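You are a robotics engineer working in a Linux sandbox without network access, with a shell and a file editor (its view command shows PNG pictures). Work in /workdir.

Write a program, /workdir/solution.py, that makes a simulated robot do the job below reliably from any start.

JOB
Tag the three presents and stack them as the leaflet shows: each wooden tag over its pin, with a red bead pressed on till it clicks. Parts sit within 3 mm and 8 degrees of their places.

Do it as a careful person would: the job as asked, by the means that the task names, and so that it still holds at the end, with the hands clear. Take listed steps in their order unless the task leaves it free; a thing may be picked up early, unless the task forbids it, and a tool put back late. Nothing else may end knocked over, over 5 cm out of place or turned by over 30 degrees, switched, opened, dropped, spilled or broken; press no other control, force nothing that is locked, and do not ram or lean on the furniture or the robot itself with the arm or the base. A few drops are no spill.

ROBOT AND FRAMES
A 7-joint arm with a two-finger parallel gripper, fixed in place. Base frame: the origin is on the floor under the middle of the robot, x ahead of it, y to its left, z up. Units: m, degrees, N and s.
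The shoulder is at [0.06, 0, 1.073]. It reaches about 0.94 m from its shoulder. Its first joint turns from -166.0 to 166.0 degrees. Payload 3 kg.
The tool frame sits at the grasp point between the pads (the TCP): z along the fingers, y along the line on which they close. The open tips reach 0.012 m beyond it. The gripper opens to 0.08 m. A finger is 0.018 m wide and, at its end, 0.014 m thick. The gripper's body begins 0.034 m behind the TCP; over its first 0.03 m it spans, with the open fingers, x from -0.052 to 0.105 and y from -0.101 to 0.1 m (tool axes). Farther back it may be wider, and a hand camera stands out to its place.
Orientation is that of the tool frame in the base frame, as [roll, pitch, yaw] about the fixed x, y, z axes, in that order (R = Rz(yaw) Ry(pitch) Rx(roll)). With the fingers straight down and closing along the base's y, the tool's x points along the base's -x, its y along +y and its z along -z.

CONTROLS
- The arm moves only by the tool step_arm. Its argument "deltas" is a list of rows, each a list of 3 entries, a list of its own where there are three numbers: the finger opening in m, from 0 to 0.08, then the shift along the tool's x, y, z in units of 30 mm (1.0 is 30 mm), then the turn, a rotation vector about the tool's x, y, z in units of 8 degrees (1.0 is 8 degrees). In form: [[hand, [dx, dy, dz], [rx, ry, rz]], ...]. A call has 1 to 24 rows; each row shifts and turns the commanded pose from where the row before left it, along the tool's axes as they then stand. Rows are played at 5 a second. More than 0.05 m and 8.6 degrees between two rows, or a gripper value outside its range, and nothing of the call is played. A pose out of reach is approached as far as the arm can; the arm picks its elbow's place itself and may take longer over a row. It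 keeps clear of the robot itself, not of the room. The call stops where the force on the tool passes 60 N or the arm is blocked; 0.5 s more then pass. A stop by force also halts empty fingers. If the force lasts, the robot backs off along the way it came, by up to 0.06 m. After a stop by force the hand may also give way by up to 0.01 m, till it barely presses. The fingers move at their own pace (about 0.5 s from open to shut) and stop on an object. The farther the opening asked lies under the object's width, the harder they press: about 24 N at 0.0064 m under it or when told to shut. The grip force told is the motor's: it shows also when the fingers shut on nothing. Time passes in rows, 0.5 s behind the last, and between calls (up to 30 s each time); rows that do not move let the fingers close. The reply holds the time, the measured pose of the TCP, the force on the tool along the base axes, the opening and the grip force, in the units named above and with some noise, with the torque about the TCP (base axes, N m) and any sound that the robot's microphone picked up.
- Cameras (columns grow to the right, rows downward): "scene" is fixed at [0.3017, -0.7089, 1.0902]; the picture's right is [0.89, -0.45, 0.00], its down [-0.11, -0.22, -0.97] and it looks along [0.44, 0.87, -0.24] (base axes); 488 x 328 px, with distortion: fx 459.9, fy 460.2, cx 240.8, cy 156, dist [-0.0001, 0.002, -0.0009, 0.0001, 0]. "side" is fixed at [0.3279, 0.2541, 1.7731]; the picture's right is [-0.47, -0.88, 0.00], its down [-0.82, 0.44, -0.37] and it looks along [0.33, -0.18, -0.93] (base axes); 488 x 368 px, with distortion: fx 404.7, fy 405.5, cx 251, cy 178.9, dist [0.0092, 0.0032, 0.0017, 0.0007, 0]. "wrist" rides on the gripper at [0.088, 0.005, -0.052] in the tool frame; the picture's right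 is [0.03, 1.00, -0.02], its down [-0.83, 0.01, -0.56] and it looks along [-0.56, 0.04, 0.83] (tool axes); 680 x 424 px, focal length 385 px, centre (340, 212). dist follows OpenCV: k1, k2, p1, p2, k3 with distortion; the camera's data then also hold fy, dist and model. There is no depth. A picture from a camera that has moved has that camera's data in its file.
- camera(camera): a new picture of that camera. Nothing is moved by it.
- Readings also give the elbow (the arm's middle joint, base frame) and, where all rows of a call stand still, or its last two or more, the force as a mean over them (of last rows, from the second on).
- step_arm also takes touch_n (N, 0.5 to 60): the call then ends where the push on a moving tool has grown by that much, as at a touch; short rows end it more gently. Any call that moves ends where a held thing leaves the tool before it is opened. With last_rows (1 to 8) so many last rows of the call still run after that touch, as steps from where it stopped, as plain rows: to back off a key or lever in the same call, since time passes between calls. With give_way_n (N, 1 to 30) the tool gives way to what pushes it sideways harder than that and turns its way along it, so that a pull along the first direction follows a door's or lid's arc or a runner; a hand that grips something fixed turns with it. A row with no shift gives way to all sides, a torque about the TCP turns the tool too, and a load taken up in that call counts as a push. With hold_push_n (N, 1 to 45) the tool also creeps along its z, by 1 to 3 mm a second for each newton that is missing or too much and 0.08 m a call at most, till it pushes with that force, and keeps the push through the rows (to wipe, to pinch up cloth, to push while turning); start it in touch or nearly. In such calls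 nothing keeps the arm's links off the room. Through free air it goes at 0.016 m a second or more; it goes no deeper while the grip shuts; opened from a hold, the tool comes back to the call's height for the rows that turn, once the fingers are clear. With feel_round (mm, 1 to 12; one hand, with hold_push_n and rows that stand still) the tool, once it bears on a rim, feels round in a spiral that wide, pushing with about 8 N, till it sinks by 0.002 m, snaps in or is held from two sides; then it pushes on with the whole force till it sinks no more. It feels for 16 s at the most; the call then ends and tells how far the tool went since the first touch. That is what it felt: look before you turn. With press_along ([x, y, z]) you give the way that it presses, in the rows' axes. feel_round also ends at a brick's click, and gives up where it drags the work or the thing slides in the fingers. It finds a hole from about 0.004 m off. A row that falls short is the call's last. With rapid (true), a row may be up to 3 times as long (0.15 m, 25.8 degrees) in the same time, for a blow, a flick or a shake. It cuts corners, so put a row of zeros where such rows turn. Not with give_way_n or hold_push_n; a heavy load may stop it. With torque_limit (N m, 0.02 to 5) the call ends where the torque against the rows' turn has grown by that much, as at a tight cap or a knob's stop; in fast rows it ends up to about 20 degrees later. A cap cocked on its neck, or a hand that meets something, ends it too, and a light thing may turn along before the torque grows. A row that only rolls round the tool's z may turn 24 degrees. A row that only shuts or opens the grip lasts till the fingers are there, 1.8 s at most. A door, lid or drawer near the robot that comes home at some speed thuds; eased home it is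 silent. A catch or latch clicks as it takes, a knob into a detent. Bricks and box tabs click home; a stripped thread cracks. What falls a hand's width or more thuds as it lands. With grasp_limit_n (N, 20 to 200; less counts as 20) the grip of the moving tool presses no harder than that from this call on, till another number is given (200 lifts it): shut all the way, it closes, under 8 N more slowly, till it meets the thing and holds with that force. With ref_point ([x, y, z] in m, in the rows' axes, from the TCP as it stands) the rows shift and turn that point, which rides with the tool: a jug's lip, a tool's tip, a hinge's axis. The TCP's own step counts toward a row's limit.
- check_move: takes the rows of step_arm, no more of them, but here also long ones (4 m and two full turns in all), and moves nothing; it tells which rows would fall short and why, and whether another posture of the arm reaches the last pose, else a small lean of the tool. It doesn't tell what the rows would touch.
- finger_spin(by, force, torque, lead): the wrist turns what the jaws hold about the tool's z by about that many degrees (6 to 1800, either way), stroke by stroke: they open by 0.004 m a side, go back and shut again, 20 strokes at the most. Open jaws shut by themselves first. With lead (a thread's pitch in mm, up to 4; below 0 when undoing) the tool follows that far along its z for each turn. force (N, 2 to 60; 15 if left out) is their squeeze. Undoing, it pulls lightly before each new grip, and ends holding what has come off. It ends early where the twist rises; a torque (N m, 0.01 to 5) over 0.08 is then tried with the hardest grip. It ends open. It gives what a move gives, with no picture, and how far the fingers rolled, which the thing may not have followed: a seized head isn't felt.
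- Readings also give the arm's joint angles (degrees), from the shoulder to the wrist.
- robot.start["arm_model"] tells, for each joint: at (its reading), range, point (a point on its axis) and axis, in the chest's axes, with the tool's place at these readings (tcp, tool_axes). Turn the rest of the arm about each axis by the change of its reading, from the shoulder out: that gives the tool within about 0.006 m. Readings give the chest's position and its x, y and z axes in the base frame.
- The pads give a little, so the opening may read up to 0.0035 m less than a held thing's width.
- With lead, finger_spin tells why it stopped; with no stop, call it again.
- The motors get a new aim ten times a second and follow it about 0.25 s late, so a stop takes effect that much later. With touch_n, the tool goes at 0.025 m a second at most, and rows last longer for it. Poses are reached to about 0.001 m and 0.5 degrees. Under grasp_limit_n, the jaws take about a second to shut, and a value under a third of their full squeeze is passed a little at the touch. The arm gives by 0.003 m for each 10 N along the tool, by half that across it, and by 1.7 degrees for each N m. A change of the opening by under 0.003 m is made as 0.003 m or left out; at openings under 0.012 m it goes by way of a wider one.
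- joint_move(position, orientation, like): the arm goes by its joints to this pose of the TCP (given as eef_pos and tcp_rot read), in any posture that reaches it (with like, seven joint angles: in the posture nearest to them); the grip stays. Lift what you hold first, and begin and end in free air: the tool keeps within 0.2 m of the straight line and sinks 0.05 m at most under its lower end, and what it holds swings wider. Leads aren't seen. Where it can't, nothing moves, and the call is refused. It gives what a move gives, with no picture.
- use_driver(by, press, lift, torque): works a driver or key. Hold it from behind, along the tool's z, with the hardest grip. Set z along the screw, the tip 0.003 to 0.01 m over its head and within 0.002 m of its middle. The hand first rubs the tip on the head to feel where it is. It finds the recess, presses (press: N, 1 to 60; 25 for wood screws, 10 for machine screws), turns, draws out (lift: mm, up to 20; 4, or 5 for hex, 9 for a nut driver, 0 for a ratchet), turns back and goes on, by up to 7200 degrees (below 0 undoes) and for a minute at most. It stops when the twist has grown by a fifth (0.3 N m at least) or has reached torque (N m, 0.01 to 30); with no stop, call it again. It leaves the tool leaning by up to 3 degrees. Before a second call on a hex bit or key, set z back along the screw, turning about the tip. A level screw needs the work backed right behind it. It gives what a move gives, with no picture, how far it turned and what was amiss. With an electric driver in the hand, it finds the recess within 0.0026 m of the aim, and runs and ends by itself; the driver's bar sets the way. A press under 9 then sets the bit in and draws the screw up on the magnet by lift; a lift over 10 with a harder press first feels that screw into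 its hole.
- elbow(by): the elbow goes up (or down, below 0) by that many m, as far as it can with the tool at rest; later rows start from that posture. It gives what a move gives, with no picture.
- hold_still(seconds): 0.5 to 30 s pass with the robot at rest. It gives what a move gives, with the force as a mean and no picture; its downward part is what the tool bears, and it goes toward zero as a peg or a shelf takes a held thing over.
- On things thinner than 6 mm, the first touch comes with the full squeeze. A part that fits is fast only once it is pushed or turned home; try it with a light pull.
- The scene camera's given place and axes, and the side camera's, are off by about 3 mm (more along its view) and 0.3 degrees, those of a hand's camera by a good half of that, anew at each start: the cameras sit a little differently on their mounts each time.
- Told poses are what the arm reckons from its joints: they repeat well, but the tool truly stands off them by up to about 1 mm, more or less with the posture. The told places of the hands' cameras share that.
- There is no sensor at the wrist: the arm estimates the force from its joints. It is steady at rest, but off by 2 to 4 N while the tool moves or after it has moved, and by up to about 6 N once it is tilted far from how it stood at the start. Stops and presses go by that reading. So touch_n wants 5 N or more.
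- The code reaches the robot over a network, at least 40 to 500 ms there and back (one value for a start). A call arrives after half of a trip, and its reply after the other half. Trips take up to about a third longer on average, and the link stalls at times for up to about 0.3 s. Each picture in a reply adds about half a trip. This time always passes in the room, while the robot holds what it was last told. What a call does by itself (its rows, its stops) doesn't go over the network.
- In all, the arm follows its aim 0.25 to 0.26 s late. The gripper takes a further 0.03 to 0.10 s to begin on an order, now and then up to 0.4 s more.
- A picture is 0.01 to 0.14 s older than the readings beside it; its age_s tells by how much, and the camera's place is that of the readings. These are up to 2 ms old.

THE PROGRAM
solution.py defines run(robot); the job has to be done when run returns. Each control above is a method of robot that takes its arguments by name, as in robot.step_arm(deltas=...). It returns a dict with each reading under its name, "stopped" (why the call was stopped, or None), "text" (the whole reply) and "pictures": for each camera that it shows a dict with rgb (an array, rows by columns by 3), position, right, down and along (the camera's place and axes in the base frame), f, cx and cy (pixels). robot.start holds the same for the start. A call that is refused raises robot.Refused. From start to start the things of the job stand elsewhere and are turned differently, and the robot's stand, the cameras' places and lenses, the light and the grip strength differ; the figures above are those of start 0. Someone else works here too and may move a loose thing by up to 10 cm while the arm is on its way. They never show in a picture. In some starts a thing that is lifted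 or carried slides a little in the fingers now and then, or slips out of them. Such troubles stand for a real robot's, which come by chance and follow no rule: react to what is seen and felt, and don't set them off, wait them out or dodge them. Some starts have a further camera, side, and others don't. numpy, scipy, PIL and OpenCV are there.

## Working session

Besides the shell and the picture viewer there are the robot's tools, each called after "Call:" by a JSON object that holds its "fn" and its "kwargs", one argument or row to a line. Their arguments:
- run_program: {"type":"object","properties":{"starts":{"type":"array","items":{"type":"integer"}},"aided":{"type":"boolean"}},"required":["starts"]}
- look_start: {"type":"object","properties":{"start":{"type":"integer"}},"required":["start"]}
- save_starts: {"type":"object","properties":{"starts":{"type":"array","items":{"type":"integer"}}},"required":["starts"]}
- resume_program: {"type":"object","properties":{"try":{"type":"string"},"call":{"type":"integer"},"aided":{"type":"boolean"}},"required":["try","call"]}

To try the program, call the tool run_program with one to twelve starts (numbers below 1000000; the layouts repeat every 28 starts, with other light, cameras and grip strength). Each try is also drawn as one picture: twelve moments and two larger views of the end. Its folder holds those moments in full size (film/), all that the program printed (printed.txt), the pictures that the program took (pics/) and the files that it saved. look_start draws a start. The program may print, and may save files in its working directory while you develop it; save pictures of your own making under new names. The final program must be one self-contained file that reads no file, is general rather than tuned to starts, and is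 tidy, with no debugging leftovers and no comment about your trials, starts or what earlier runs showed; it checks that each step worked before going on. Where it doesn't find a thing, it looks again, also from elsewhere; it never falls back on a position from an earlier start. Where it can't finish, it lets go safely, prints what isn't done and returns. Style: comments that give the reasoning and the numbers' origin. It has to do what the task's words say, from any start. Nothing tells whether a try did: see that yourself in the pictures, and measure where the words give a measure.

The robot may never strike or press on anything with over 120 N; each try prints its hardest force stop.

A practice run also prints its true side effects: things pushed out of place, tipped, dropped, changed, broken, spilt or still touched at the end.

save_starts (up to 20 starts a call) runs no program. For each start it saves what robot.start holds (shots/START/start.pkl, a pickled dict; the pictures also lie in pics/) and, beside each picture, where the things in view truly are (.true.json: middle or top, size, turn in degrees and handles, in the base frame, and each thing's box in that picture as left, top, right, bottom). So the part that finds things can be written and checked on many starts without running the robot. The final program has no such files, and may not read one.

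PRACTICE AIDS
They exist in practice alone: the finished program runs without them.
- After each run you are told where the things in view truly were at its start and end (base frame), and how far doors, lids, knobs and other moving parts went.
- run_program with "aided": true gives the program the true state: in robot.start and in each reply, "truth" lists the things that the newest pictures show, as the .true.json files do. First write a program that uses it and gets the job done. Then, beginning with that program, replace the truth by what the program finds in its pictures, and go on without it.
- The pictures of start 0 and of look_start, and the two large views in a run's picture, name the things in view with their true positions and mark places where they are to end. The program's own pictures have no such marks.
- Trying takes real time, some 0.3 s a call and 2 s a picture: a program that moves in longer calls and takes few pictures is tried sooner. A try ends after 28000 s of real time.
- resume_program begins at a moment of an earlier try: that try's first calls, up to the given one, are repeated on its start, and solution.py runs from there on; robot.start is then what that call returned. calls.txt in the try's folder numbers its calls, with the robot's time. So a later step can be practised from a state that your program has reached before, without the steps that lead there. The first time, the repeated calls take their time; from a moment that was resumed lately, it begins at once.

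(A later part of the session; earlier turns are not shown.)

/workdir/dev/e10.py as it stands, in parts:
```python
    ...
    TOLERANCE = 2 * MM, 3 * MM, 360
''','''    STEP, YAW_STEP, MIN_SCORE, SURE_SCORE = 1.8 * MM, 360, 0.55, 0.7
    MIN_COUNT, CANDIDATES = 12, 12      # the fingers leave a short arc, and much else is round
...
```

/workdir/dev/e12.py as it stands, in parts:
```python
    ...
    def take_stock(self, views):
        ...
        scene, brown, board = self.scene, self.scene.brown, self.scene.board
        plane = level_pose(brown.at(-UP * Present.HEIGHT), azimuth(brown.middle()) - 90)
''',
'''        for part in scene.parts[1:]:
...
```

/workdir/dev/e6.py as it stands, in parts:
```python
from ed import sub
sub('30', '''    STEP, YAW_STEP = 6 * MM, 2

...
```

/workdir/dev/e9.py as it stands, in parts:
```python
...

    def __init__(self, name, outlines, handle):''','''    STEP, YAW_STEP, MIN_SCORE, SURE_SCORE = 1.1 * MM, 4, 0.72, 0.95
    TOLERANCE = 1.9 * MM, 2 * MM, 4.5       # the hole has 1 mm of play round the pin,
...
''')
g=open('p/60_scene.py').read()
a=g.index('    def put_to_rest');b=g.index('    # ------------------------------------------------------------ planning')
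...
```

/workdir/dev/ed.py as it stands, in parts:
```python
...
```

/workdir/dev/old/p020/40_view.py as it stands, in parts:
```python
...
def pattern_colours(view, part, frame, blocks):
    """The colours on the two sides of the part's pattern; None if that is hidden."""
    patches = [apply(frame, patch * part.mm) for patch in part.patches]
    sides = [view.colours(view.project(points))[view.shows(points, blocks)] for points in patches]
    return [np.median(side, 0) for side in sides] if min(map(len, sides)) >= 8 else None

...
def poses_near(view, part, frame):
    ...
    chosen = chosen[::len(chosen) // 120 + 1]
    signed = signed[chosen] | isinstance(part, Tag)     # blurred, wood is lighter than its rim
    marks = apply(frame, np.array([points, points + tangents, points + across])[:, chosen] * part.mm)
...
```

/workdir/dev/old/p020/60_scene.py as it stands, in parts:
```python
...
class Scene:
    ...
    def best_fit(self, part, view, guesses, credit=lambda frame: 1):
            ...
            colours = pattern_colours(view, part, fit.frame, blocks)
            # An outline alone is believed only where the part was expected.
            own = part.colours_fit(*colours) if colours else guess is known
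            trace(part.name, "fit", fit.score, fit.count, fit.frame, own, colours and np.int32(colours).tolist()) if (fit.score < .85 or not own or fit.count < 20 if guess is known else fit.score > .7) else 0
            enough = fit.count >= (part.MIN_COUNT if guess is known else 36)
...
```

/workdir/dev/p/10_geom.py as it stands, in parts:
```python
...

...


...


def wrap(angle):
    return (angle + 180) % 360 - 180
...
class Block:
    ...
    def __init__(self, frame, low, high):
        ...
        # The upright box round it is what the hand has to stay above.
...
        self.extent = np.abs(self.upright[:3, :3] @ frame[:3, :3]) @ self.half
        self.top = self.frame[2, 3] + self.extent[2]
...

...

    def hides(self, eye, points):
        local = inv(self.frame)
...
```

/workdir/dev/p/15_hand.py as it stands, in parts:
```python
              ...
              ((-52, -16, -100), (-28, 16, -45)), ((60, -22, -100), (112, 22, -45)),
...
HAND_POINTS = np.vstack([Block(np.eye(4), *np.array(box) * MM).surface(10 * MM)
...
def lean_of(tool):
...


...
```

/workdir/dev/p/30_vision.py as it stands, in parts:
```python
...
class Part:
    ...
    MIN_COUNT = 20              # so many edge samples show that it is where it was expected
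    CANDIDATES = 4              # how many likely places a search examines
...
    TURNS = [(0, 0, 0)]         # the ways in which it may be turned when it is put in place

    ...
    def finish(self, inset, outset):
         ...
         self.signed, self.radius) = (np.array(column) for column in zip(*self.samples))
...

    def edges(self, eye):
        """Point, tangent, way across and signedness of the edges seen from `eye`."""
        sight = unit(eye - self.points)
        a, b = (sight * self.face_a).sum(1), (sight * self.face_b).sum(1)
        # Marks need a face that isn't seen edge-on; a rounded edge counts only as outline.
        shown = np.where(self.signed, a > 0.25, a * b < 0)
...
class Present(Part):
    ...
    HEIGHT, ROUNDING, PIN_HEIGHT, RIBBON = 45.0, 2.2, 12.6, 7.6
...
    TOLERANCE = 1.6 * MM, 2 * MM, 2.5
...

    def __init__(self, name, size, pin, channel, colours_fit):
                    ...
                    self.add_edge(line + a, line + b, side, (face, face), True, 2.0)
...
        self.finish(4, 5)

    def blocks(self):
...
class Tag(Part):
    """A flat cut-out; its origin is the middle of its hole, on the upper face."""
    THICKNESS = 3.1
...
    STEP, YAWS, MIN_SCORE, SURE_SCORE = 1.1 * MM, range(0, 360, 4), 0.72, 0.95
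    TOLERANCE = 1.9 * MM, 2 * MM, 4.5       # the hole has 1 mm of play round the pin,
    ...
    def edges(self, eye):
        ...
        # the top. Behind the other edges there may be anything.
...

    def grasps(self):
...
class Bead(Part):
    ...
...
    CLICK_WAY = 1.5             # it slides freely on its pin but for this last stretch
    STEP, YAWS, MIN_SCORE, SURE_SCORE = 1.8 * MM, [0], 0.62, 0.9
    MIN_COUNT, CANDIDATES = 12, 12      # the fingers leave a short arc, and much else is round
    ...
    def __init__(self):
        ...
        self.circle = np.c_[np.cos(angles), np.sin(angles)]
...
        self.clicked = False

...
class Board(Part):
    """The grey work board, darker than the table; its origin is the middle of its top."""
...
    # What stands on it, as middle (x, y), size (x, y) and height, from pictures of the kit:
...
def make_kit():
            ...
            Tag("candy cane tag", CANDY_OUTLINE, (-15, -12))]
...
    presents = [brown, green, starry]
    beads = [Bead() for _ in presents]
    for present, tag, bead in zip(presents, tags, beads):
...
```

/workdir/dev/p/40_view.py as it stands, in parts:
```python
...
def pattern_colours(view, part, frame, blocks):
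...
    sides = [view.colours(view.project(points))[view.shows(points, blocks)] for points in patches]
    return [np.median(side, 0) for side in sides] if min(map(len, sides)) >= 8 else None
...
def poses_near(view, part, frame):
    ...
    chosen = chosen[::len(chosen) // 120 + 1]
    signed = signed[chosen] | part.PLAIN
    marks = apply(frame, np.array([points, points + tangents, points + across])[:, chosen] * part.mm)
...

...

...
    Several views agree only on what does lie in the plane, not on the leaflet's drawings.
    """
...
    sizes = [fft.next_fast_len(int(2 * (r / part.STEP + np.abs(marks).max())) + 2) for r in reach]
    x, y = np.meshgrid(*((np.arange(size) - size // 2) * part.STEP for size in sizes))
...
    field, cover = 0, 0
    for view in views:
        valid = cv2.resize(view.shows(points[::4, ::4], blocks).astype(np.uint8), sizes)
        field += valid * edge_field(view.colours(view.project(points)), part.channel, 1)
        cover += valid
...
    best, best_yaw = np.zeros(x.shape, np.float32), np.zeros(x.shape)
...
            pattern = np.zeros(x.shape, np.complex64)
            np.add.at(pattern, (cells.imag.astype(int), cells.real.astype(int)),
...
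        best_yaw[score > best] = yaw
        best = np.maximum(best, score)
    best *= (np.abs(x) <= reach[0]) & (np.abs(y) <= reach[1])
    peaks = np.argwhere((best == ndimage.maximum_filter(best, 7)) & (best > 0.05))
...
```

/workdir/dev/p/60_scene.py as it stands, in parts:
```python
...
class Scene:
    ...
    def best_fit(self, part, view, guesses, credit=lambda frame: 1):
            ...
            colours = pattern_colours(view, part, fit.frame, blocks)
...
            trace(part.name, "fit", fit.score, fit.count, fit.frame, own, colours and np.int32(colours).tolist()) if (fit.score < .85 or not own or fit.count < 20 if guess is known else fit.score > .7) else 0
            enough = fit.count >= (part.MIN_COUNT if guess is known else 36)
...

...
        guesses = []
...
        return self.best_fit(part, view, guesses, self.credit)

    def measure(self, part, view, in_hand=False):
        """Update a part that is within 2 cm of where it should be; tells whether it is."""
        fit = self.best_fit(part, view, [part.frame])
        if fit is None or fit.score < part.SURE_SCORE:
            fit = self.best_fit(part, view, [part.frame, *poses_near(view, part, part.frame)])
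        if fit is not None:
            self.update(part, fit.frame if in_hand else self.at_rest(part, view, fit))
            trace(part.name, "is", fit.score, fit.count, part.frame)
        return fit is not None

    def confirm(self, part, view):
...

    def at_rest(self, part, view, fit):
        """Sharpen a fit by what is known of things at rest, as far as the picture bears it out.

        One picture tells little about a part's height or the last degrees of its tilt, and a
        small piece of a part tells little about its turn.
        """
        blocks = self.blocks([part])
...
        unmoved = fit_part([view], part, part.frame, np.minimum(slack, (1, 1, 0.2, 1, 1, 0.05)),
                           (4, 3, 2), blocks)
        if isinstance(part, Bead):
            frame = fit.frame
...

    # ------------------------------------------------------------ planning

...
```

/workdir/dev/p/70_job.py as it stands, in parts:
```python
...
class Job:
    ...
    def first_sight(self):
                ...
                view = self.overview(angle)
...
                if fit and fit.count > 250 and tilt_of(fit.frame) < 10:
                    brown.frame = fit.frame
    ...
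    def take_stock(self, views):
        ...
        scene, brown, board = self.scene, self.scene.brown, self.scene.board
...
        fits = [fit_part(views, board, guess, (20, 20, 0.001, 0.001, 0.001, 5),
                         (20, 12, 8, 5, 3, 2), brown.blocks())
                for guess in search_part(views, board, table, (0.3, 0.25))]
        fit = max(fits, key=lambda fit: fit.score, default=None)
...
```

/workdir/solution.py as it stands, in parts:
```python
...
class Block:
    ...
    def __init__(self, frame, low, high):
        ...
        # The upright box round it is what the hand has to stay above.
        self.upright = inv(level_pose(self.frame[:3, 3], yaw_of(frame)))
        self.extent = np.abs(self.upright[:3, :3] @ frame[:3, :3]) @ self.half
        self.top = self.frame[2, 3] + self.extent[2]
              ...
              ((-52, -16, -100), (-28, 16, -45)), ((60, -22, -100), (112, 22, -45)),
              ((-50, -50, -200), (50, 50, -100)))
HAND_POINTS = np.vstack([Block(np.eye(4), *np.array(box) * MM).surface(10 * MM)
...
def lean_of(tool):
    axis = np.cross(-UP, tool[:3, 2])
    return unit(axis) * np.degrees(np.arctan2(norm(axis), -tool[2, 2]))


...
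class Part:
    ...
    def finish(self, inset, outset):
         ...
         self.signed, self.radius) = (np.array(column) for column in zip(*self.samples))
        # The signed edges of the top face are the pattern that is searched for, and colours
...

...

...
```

View /workdir/v/a.png

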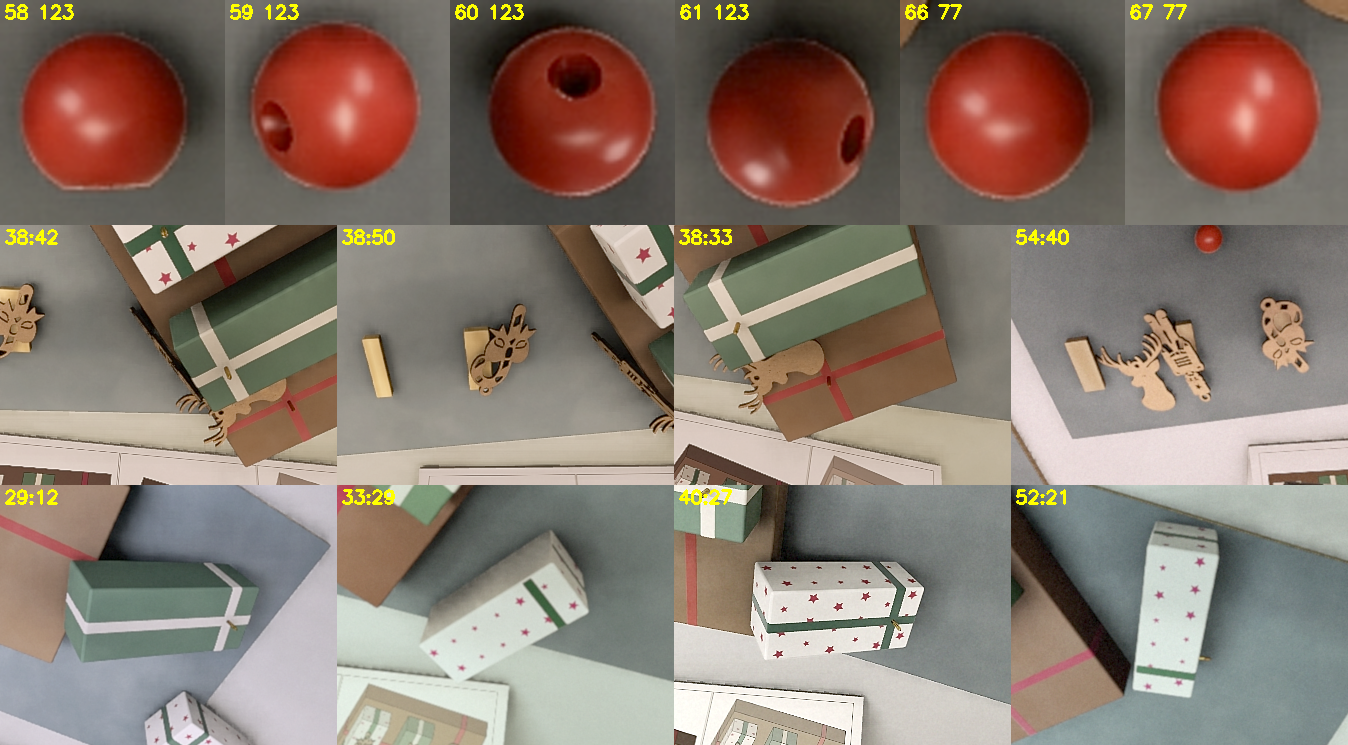

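```bash
cd /workdir/dev; cp -r p old/p020; cat > e14.py <<'EOF'
from ed import sub
sub('10',
'''def wrap(angle):''','''def turn_between(a, b):
    """The rotation vector of the shortest turn from one direction to another."""
    axis = np.cross(a, b)
    return unit(axis) * np.degrees(np.arctan2(norm(axis), a @ b))


def levelled(frame):
    """The pose turned just so far that one of its axes stands plumb."""
    highest = max([*frame[:3, :3].T, *-frame[:3, :3].T], key=lambda axis: axis[2])
    return pose(frame[:3, 3], rot(turn_between(highest, UP)) @ frame[:3, :3])


def wrap(angle):''',
'''    def hides(self, eye, points):''','''    def outside(self, points):
        return (np.abs(apply(inv(self.frame), points)) - self.half).max(-1)

    def hides(self, eye, points):''',
'''        self.upright = inv(level_pose(self.frame[:3, 3], yaw_of(frame)))
''','''        x, y, _ = max(frame[:3, :3].T * self.half[:, None], key=lambda edge: norm(edge[:2]))
        self.upright = inv(level_pose(self.frame[:3, 3], np.degrees(np.arctan2(y, x))))
''')
sub('15','''    axis = np.cross(-UP, tool[:3, 2])
    return unit(axis) * np.degrees(np.arctan2(norm(axis), -tool[2, 2]))
''','''    return turn_between(-UP, tool[:3, 2])
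''','((-50, -50, -200), (50, 50, -100))','((-50, -50, -250), (50, 50, -100))')
sub('30',
'''    CANDIDATES = 4              # how many likely places a search examines
''','''    CANDIDATES = 4              # how many likely places a search examines
    PLAIN = False               # whether `channel` falls across all its edges, seen blurred
    OTHER_RESTS = []            # the turns from upright with which it may lie after a fall
''',
'''        # The signed edges of the top face are the pattern that is searched for, and colours
        # are sampled on both sides of them.
        self.pattern = self.signed & (self.face_a[:, 2] > 0.9)
        marks, across = self.points[self.pattern], self.across[self.pattern]
        self.patches = marks - across * inset, marks + across * outset
''','''        self.patches = -inset, outset       # how far across its edges colours are sampled
''',
'''    TOLERANCE = 1.6 * MM, 2 * MM, 2.5
''','''    TOLERANCE = 1.6 * MM, 2 * MM, 2.5
    OTHER_RESTS = [(0, 90, 0), (0, -90, 0), (90, 0, 0), (-90, 0, 0)]
''',
'''        self.finish(4, 5)
''','''        for side in np.array([(0.8, 0.6, 0), (-0.8, -0.6, 0)]):
            self.add_edge(self.pin + 2 * UP, self.pin + 10 * UP, side, (UP, -UP), False, 2.0, 1.4)
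        self.finish(4, 5)
''',
'''    THICKNESS = 3.1
''','''    THICKNESS = 3.1
    PLAIN = True
    OTHER_RESTS = [(0, 180, 0)]
''',
'''        sight = unit(eye - self.points)
        return self.points, self.tangents, self.across, (sight * self.across).sum(1) > 0.1
''','''        points = self.points - UP * self.THICKNESS * (eye[2] < 0)
        return points, self.tangents, self.across, (unit(eye - points) * self.across).sum(1) > 0.1
''',
'''    CLICK_WAY = 1.5  ''','''    PLAIN = True
    CLICK_WAY = 1.5  ''',
'''        self.add_loop(self.circle * r, 1.0)
        self.finish(3, 6)
''','''        self.patches = -3, 6
''',
'''    presents = [brown, green, starry]
''','''    tags[1].OTHER_RESTS = []    # the nutcracker is the same from behind
    presents = [brown, green, starry]
''')
g=open('p/40_view.py').read()
a=g.index('def search_part(');g=g[:a]+'''def search_part(views, part, ground, reach, blocks=(), rest=(0, 0, 0)):
    """The likeliest poses of a part that lies on a plane, within `reach` (x, y) of its origin.

    The pictures are redrawn as seen from above and correlated with the part's edges.
    Several views agree only on what does lie in the plane, not on the leaflet's drawings.
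    """
    lying = pose(rotation=rot(rest))
    lying[2, 3] = -apply(lying, [part.low, part.high])[:, 2].min() * part.mm
    marks, _, across, signed = part.edges(lying[2, :3] * 1e4)
    marks, signed = apply(lying, marks * part.mm), signed | part.PLAIN
    across = unit(across @ lying[:2, :3].T) @ (1, 1j)
    height, marks = np.median(marks[:, 2]), marks[:, :2] @ (1, 1j) / part.STEP
    sizes = [fft.next_fast_len(int(2 * (r / part.STEP + np.abs(marks).max())) + 2) for r in reach]
    x, y = np.meshgrid(*((np.arange(size) - size // 2) * part.STEP for size in sizes))
    points = apply(ground, np.stack([x, y, np.full_like(x, height)], -1))
    field, cover = 0, 0
    for view in views:
        valid = cv2.resize(view.shows(points[::4, ::4], blocks).astype(np.uint8), sizes)
        field += valid * edge_field(view.colours(view.project(points)), part.channel, 1)
        cover += valid
    field = (field / np.maximum(cover, 1)).astype(np.complex64)
    # Squared, a direction loses its sign. Unsigned edges help out where signed ones are few.
    kinds = [(signed, 1)] + [(~signed, 2)] * int(signed.mean() < 0.45)
    spectra = [fft.fft2(field ** power) for _, power in kinds]
    best, best_yaw = np.zeros(x.shape, np.float32), np.zeros(x.shape)
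    for yaw in part.YAWS:
        turn, product = np.exp(1j * np.radians(yaw)), 0
        for (chosen, power), spectrum in zip(kinds, spectra):
            cells = np.round(marks[chosen] * turn)
            pattern = np.zeros(x.shape, np.complex64)
            np.add.at(pattern, (cells.imag.astype(int), cells.real.astype(int)),
                      (across[chosen] * turn) ** power)
            product += spectrum * np.conj(fft.fft2(pattern))
        score = fft.ifft2(product).real / len(marks)
        best_yaw[score > best] = yaw
        best = np.maximum(best, score)
    best *= (np.abs(x) <= reach[0]) & (np.abs(y) <= reach[1])
    peaks = np.argwhere((best == ndimage.maximum_filter(best, 7)) & (best > 0.05))
    peaks = sorted(map(tuple, peaks), key=lambda cell: -best[cell])[:part.CANDIDATES]
    return [ground @ level_pose((x[cell], y[cell], 0), best_yaw[cell]) @ lying for cell in peaks]


'''
open('p/40_view.py','w').write(g)
sub('40',
'''    """The colours on the two sides of the part's pattern; None if that is hidden."""
    patches = [apply(frame, patch * part.mm) for patch in part.patches]
''','''    """The colours on the two sides of the part's signed edges; None if those are hidden."""
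    marks, _, across, signed = part.edges(apply(inv(frame), view.camera[:3, 3]) / part.mm)
    patches = [apply(frame, (marks + across * offset)[signed | part.PLAIN] * part.mm)
               for offset in part.patches]
''',
'signed[chosen] | isinstance(part, Tag)     # blurred, wood is lighter than its rim','signed[chosen] | part.PLAIN')
sub('30',
'STEP, YAW_STEP, MIN_SCORE = 2.2 * MM, 4, 0.62','STEP, YAWS, MIN_SCORE = 2.2 * MM, range(0, 360, 4), 0.62',
'STEP, YAW_STEP, MIN_SCORE, SURE_SCORE = 1.1 * MM, 4,','STEP, YAWS, MIN_SCORE, SURE_SCORE = 1.1 * MM, range(0, 360, 4),',
'STEP, YAW_STEP, MIN_SCORE, SURE_SCORE = 1.8 * MM, 360,','STEP, YAWS, MIN_SCORE, SURE_SCORE = 1.8 * MM, [0],',
'STEP, YAW_STEP = 6 * MM, 2','STEP, YAWS = 6 * MM, range(-90, 90, 2)')
g=open('p/60_scene.py').read()
a=g.index('    def search(self');b=g.index('    # ------------------------------------------------------------ planning')
g=g[:a]+'''    def search(self, part, view, centre, reach, levels, rests=((0, 0, 0),)):
        """The best fit of a part that lies on one of the levels, in one of the ways given."""
        guesses = []
        for level, rest in itertools.product(levels, rests):
            guesses += search_part([view], part, level_pose((*centre[:2], level), azimuth(centre)),
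                                   (reach, reach), self.blocks(self.load_of(part)), rest)
        return self.best_fit(part, view, guesses, self.credit)

    def measure(self, part, view, in_hand=False):
        """Update a part that is within 2 cm of where it should be; tells whether it is."""
        fit = self.best_fit(part, view, [part.frame])
        if fit is None or fit.score < part.SURE_SCORE:
            fit = self.best_fit(part, view, [part.frame, *poses_near(view, part, part.frame)])
        if fit is not None:
            self.update(part, fit.frame if in_hand else self.at_rest(part, view, fit))
            trace(part.name, "is", fit.score, fit.count, part.frame)
        return fit is not None

    def confirm(self, part, view):
        """Measure a part; if it is mostly hidden, see that nothing speaks for its having moved."""
        return self.measure(part, view) or 0 <= sum(
            fit_part([view], each, each.frame, (1, 1, 1, 0.001, 0.001, 0.1), (5, 3, 2),
                     self.blocks([each])).evidence for each in self.load_of(part))

    def at_rest(self, part, view, fit):
        """Sharpen a fit by what is known of things at rest, as far as the picture bears it out.

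        One picture tells little about a part's height or the last degrees of its tilt, and a
        small piece of a part tells little about its turn.
        """
        blocks = self.blocks([part])
        frame, slack = levelled(fit.frame), np.minimum(part.SLACK, (5, 5, 2, 0.001, 0.001, 5))
        level = fit_part([view], part, frame, slack, (5, 3, 2), blocks)
        unmoved = fit_part([view], part, part.frame, np.minimum(slack, (1, 1, 0.2, 1, 1, 0.05)),
                           (4, 3, 2), blocks)
        if isinstance(part, Bead):
            frame = fit.frame
        elif (apart(part.frame, levelled(part.frame))[1] < 0.01
              and unmoved.evidence > fit.evidence - 6 - 0.15 * fit.count):
            frame, slack = levelled(unmoved.frame), np.minimum(slack, (1, 1, 0.001, 1, 1, 0.001))
        elif apart(frame, fit.frame)[1] > 2.5 and level.evidence < fit.evidence - 6 - 0.05 * fit.count:
            return fit.frame
        position, height = frame[:3, 3], frame[2, 3]
        *aside, above = position - part.goal()[:3, 3] if part.base else (1, 1, 1)
        if isinstance(part, Bead):
            heights = self.levels_near(part, position, 2 * MM) + Bead.FOOT * part.mm
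            if norm(aside) < 5 * MM:
                heights = [part.goal()[2, 3] + (not part.clicked) * Bead.CLICK_WAY * part.mm]
            height, slack[2] = min(heights, key=lambda z: abs(z - position[2])), 0.001
        elif norm(aside) < 6 * MM and abs(above) < 3.5 * MM:
            height, slack[2] = part.goal()[2, 3], 0.001
        ray = position - view.camera[:3, 3]
        frame = shifted(frame, ray * (height - position[2]) / ray[2])
        return fit_part([view], part, frame, slack, (3, 2, 2), blocks).frame

'''+g[b:]
open('p/60_scene.py','w').write(g)
sub('60','''            # An outline alone is believed only where the part was expected.
            own = part.colours_fit(*colours) if colours else guess is known
''','''            # Edges alone are believed only where the part was expected.
            own = guess is known or (colours and part.colours_fit(*colours))
''')
sub('70','''                plane = level_pose(polar(angle, 0.66, 0.795), angle)
                fit = self.scene.best_fit(brown, view, search_part([view], brown, plane, (0.3, 0.35), 3))
''','''                table = level_pose(polar(angle, 0.66, 0.75), angle)
                fit = self.scene.best_fit(brown, view, search_part([view], brown, table, (0.3, 0.35)))
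''',
'''        plane = level_pose(brown.at(-UP * Present.HEIGHT), azimuth(brown.middle()) - 90)
''','''        table = level_pose(brown.at(UP * (brown.low + board.low)), azimuth(brown.middle()) - 90)
''','search_part(views, board, plane, (0.3, 0.25), 3, yaw_range=90)]','search_part(views, board, table, (0.3, 0.25))]')
EOF
python3 e14.py; cat > td.py <<'EOF'
from vis import *
import sys
QUIET[0]=1
C=[('020_start38',42,4),('020_start38',50,5),('020_start54',40,4),('020_start29',12,1),('020_start33',29,2),('020_start40',27,2),('020_start52',21,2),('020_start35',15,1),('020_start51',27,2),('018_start10',34,5)]
N=['big brown','slim green','starry','reindeer','nutcracker','candy']
for run,k,i in C[int(sys.argv[1])::2]:
    o,V=load(run);print(run,N[i],[(t['centre'],t['tilt']) for t in V[k+1].truth if t['name'].startswith(N[i])])
    for v in V[k:k+4]:
        S=scene_at(v);p=S.parts[i];t0=time.time();c=[np.array(t['centre']) for w in V[k:k+4] for t in w.truth if t['name'].startswith(N[i])][0]
        lv=S.board.frame[2,3]+np.arange(3)*45*p.mm;o=''
        for rests in ([(0,0,0)],p.OTHER_RESTS):
            f=S.search(p,v,c+(.03,.02,0),.24,lv,rests)
            if f: p.frame=f.frame
            o+=' | '+(f'{f.score:.2f} n{f.count:.0f} d{np.int32((p.middle()-c)*1e3)} tilt {tilt_of(f.frame):.0f} z{np.round(f.frame[:2,2],1)}' if f else 'None')
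        print('  ',o,f'{time.time()-t0:.0f}s')
EOF
export OMP_NUM_THREADS=1; python3 td.py 0 > /tmp/a & python3 td.py 1; wait; cat /tmp/a
```

```text
020_start38 candy [([0.602, 0.418, 0.759], 13)]
    | 0.97 n548 d[0 0 0] tilt 13 z[-0.2  0.2] | None 5s
    | 0.97 n548 d[ 0 -1 -1] tilt 13 z[-0.1  0.2] | None 5s
    | 0.98 n548 d[0 0 0] tilt 13 z[-0.2  0.2] | None 5s
    | 0.97 n548 d[ 0 -1  0] tilt 13 z[-0.2  0.2] | None 5s
020_start29 slim green [([0.278, 0.617, 0.802], 24)]
    | None | None 5s
    | 0.76 n348 d[ -2  -1 -13] tilt 25 z[-0.3  0.3] | None 5s
    | 0.97 n350 d[ 3 -2 -7] tilt 23 z[-0.3  0.2] | None 5s
    | 0.80 n305 d[ 1  0 -6] tilt 18 z[-0.3  0.1] | None 5s
020_start40 starry [([0.488, 0.623, 0.796], 26)]
    | None | None 5s
    | 0.93 n326 d[ 1 -1 -6] tilt 26 z[-0.3  0.3] | None 5s
    | None | 0.74 n85 d[55 45 91] tilt 95 z[-0.7  0.7] 5s
    | 0.74 n286 d[  0   3 -13] tilt 9 z[-0.2  0. ] | 0.65 n224 d[-19  19  30] tilt 96 z[-0.7 -0.7] 5s
020_start35 slim green [([0.358, 0.451, 0.769], 90)]
    | None | 0.95 n350 d[4 5 0] tilt 89 z[-0.6 -0.8] 5s
    | None | 0.76 n194 d[ 1  5 -5] tilt 90 z[0.6 0.8] 5s
    | None | 0.94 n194 d[4 5 0] tilt 91 z[-0.6 -0.8] 5s
    | None | 0.94 n203 d[4 4 0] tilt 91 z[-0.6 -0.8] 5s
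018_start10 candy [([0.559, 0.429, 0.753], 180)]
    | None | 0.94 n432 d[ 0  0 -2] tilt 180 z[-0.  0.] 5s
    | None | 0.99 n548 d[ 0  0 -2] tilt 179 z[-0.  0.] 5s
    | None | 0.98 n548 d[0 0 0] tilt 179 z[0. 0.] 5s
    | None | 0.95 n335 d[ 0 -1 -1] tilt 180 z[-0. -0.] 5s
020_start38 nutcracker [([0.553, 0.498, 0.781], 72)]
    | None | None 3s
    | 0.98 n234 d[ -5   3 -22] tilt 25 z[-0.4 -0.1] | None 3s
    | 0.74 n74 d[ 2 37  4] tilt 6 z[0.  0.1] | None 3s
    | None | None 3s
020_start54 nutcracker [([0.755, 0.194, 0.767], 20)]
    | 0.99 n489 d[ 0  0 -1] tilt 20 z[ 0.2 -0.3] | None 3s
    | 0.99 n494 d[ 0  0 -1] tilt 18 z[ 0.1 -0.3] | None 3s
    | 0.99 n484 d[-1  0 -2] tilt 20 z[ 0.2 -0.3] | None 3s
    | 0.97 n482 d[ 0  0 -1] tilt 20 z[ 0.2 -0.3] | None 3s
020_start33 starry [([0.467, 0.664, 0.778], 90)]
    | None | 0.86 n184 d[ 0 -4  0] tilt 90 z[-0.1  1. ] 5s
    | None | 0.89 n220 d[ 0 -5  0] tilt 90 z[-0.1  1. ] 5s
    | None | 0.94 n156 d[ 0 -5  0] tilt 90 z[-0.1  1. ] 5s
    | None | 0.95 n323 d[ 0 -5  0] tilt 90 z[-0.1  1. ] 5s
020_start52 starry [([0.386, 0.535, 0.766], 90)]
    | None | 0.98 n224 d[ 3 -3 -1] tilt 90 z[-0.7  0.7] 5s
    | None | 0.93 n184 d[ 2 -2  0] tilt 90 z[-0.7  0.7] 5s
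    | None | 0.93 n224 d[ 2 -3 -1] tilt 90 z[-0.7  0.7] 5s
    | None | 0.78 n325 d[ 2 -3  0] tilt 90 z[-0.7  0.7] 5s
020_start51 starry [([0.51, 0.532, 0.779], 90)]
    | None | 0.91 n184 d[-1 -5 -2] tilt 90 z[0.5 0.9] 5s
    | None | 0.96 n209 d[-3 -5  0] tilt 90 z[0.5 0.9] 5s
    | None | 0.97 n326 d[-2 -5  0] tilt 90 z[0.5 0.9] 5s
    | None | 0.96 n202 d[-2 -5  0] tilt 90 z[0.5 0.9] 5s
```

```bash
cd /workdir/dev && wc -l p/*.py && cat p/10_geom.py p/15_hand.py
```

```text
  126 p/10_geom.py
  105 p/15_hand.py
   78 p/20_outlines.py
  273 p/30_vision.py
  241 p/40_view.py
  106 p/50_arm.py
  271 p/60_scene.py
  514 p/70_job.py
 1714 total
import collections
import contextlib
import itertools

import cv2
import numpy as np
from scipy import fft, ndimage
from scipy.spatial.transform import Rotation

MM = 0.001
UP = np.array([0.0, 0.0, 1.0])


# ---------------------------------------------------------------- geometry
# Poses are 4 x 4 matrices; lengths are in m and angles in degrees.

def pose(position=(0, 0, 0), rotation=None):
    result = np.eye(4)
    result[:3, 3] = position
    if rotation is not None:
        result[:3, :3] = rotation
    return result


def rot(vector):
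    """The matrix of a rotation vector given in degrees."""
    return cv2.Rodrigues(np.radians(np.asarray(vector, float)))[0]


def rot_vector(matrix):
    return Rotation.from_matrix(matrix[:3, :3]).as_rotvec(degrees=True)


def inv(frame):
    return pose(-frame[:3, :3].T @ frame[:3, 3], frame[:3, :3].T)


def apply(frame, points):
    return np.asarray(points) @ frame[:3, :3].T + frame[:3, 3]


def shifted(frame, shift):
    return pose(frame[:3, 3] + shift, frame[:3, :3])


def level_pose(position, yaw):
    return pose(position, rot(UP * yaw))


def yaw_of(frame):
    return np.degrees(np.arctan2(frame[1, 0] - frame[0, 1], frame[0, 0] + frame[1, 1]))


def tilt_of(frame):
    return np.degrees(np.arccos(np.clip(frame[2, 2], -1, 1)))


def turn_between(a, b):
    """The rotation vector of the shortest turn from one direction to another."""
    axis = np.cross(a, b)
    return unit(axis) * np.degrees(np.arctan2(norm(axis), a @ b))


def levelled(frame):
    """The pose turned just so far that one of its axes stands plumb."""
    highest = max([*frame[:3, :3].T, *-frame[:3, :3].T], key=lambda axis: axis[2])
    return pose(frame[:3, 3], rot(turn_between(highest, UP)) @ frame[:3, :3])


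def wrap(angle):
    return (angle + 180) % 360 - 180


def norm(vectors):
    return np.linalg.norm(vectors, axis=-1)


def unit(vectors):
    return vectors / np.maximum(norm(vectors), 1e-12)[..., None]


def apart(a, b):
    """Distance and angle between two poses."""
    return norm(a[:3, 3] - b[:3, 3]), norm(rot_vector(inv(a) @ b))


class Block:
    """A box in space: it stands for a thing that hides others or may be hit."""

    def __init__(self, frame, low, high):
        low, high = np.minimum(low, high), np.maximum(low, high)
        self.frame = frame @ pose((low + high) / 2)
        self.half = (high - low) / 2
        # The upright box round it is what the hand has to stay above.
        x, y, _ = max(frame[:3, :3].T * self.half[:, None], key=lambda edge: norm(edge[:2]))
        self.upright = inv(level_pose(self.frame[:3, 3], np.degrees(np.arctan2(y, x))))
        self.extent = np.abs(self.upright[:3, :3] @ frame[:3, :3]) @ self.half
        self.top = self.frame[2, 3] + self.extent[2]

    def beside(self, points):
        """How far outside the points lie as seen from above (below 0: inside)."""
        return (np.abs(apply(self.upright, points)) - self.extent)[..., :2].max(-1)

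    def outside(self, points):
        return (np.abs(apply(inv(self.frame), points)) - self.half).max(-1)

    def hides(self, eye, points):
        local = inv(self.frame)
        start = apply(local, eye)
        ray = apply(local, points) - start + 1e-12
        a, b = (-self.half - start) / ray, (self.half - start) / ray
        enter, leave = np.minimum(a, b).max(-1), np.maximum(a, b).min(-1)
        return (enter < leave) & (enter < 1) & (leave > 0)

    def surface(self, spacing):
        ticks = [np.linspace(-1, 1, int(np.ceil(2 * half / spacing)) + 1) for half in self.half]
        grid = np.stack(np.meshgrid(*ticks), -1).reshape(-1, 3)
        return apply(self.frame, grid[np.abs(grid).max(1) == 1] * self.half)


def clearance(points, blocks, margin):
    """How far the points could sink till they meet a block, each widened by `margin`."""
    return min((points[block.beside(points) < margin, 2].min(initial=np.inf) - block.top
                for block in blocks), default=np.inf)


# ---------------------------------------------------------------- the hand

SHOULDER = np.array([0.06, 0.0, 1.073])
FINGERS_DOWN = np.diag([-1.0, 1.0, -1.0])
TIP = 12 * MM               # how far the fingertips reach beyond the TCP
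WIDE = 0.08

# Boxes in the tool frame, in mm, from the robot's data and from pictures of the hand:
# palm, housing, rear box, camera with its bracket, and flange.
HAND_BOXES = (((-22, -101, -50), (22, 101, -34)), ((-31, -101, -100), (31, 101, -50)),
              ((-52, -16, -100), (-28, 16, -45)), ((60, -22, -100), (112, 22, -45)),
              ((-50, -50, -250), (50, 50, -100)))
HAND_POINTS = np.vstack([Block(np.eye(4), *np.array(box) * MM).surface(10 * MM)
                         for box in HAND_BOXES])
# A finger, from its pad's face: the tip, and the shank that slants outward above it.
FINGER_BOXES = (((-9, 0, -8), (9, 14, 12)), ((-11, 0, -16), (11, 21, -9)),
                ((-11, 0, -34), (11, 26, -16)))


def finger_blocks(tool, opening, grow=0):
    grown = np.array(FINGER_BOXES) + np.array([[-1, -0.3, -1], [1, 1, 1]]) * grow
    return [Block(tool @ pose((0, side * opening / 2, 0)), *box * (1, side, 1) * MM)
            for side in (-1, 1) for box in grown]


FINGER_POINTS = np.vstack([Block(np.eye(4), *np.array(box) * MM).surface(5 * MM)
                           for box in FINGER_BOXES])


def finger_points(opening):
    one = FINGER_POINTS + (0, opening / 2, 0)
    return np.vstack([one, one * (1, -1, 1)])


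def azimuth(point):
    return np.degrees(np.arctan2(point[1] - SHOULDER[1], point[0] - SHOULDER[0]))


def radius_of(point):
    return norm((point - SHOULDER)[..., :2])


def outward(point):
    return unit((point - SHOULDER) * (1, 1, 0))


def polar(angle, radius, height):
    return SHOULDER * (1, 1, 0) + rot(UP * angle) @ (radius, 0, height)


def hand_pose(position, heading, lean=(0, 0, 0)):
    """Fingers down and the camera looking toward `heading`, then turned by `lean`."""
    return pose(position, rot(lean) @ rot(UP * heading) @ FINGERS_DOWN)


def lean_of(tool):
    return turn_between(-UP, tool[:3, 2])


TWIST_MIDDLE = 45           # the last joint's range is 164 degrees to each side of this


def twist_of(tool, near=TWIST_MIDDLE):
    """The hand's heading against the arm's direction, counted within 180 degrees of `near`."""
    heading = yaw_of(rot(-lean_of(tool)) @ tool[:3, :3] @ FINGERS_DOWN)
    return near + wrap(heading - azimuth(tool[:3, 3]) - near)


def wrist_of(tool):
    """The wrist's centre: by the arm model, 207 mm behind the TCP and 88 mm off its axis."""
    axis = tool[:3, 2]
    flange = tool[:3, 3] - 0.207 * axis
    away = flange - SHOULDER
    return flange - 0.088 * unit(away - axis * (away @ axis))


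def spare_reach(tool):
    """What is left of the 719 mm from the shoulder to the wrist of the stretched arm."""
    return 0.719 - norm(wrist_of(tool) - SHOULDER)


# `pose` is the tool in the part's frame before the fingers shut, `held` the same once they have
# pushed the part to their middle. `kind` is "sides", "pin", or "flat" for a tag with no room
# under its edges.
Grasp = collections.namedtuple("Grasp", "cost pose held width opening kind")


def both_ways(values):
    return sorted({0, *values, *np.negative(values)})


def grasps_at(point, width, headings, pitches, cost=0.0, rolls=(), shifts=(), kind="sides"):
    """Ways to grip with the fingers' lowest corner at `point`. Upright, centred and wide open is
    best; leaning gains reach, and a narrow opening or a shift (mm) avoids a neighbour."""
    for heading, pitch in itertools.product(headings, both_ways(pitches)):
        slant = np.radians(abs(pitch))
        upright = hand_pose(point + UP * (TIP * np.cos(slant) + 9 * MM * np.sin(slant)), heading)
        pitched = upright @ pose(rotation=rot((0, pitch, 0)))
        yield Grasp(cost + abs(pitch) / 12 + 1, pitched, pitched, width, width + 9 * MM, kind)
        for roll, shift in itertools.product(both_ways(rolls), both_ways(shifts)):
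            held = pitched @ pose(rotation=rot((roll, 0, 0)))
            yield Grasp(cost + abs(pitch) / 12 + abs(roll) / 4 + abs(shift) / 6,
                        held @ pose((0, shift * MM, 0)), held, width, width + 20 * MM, kind)
```

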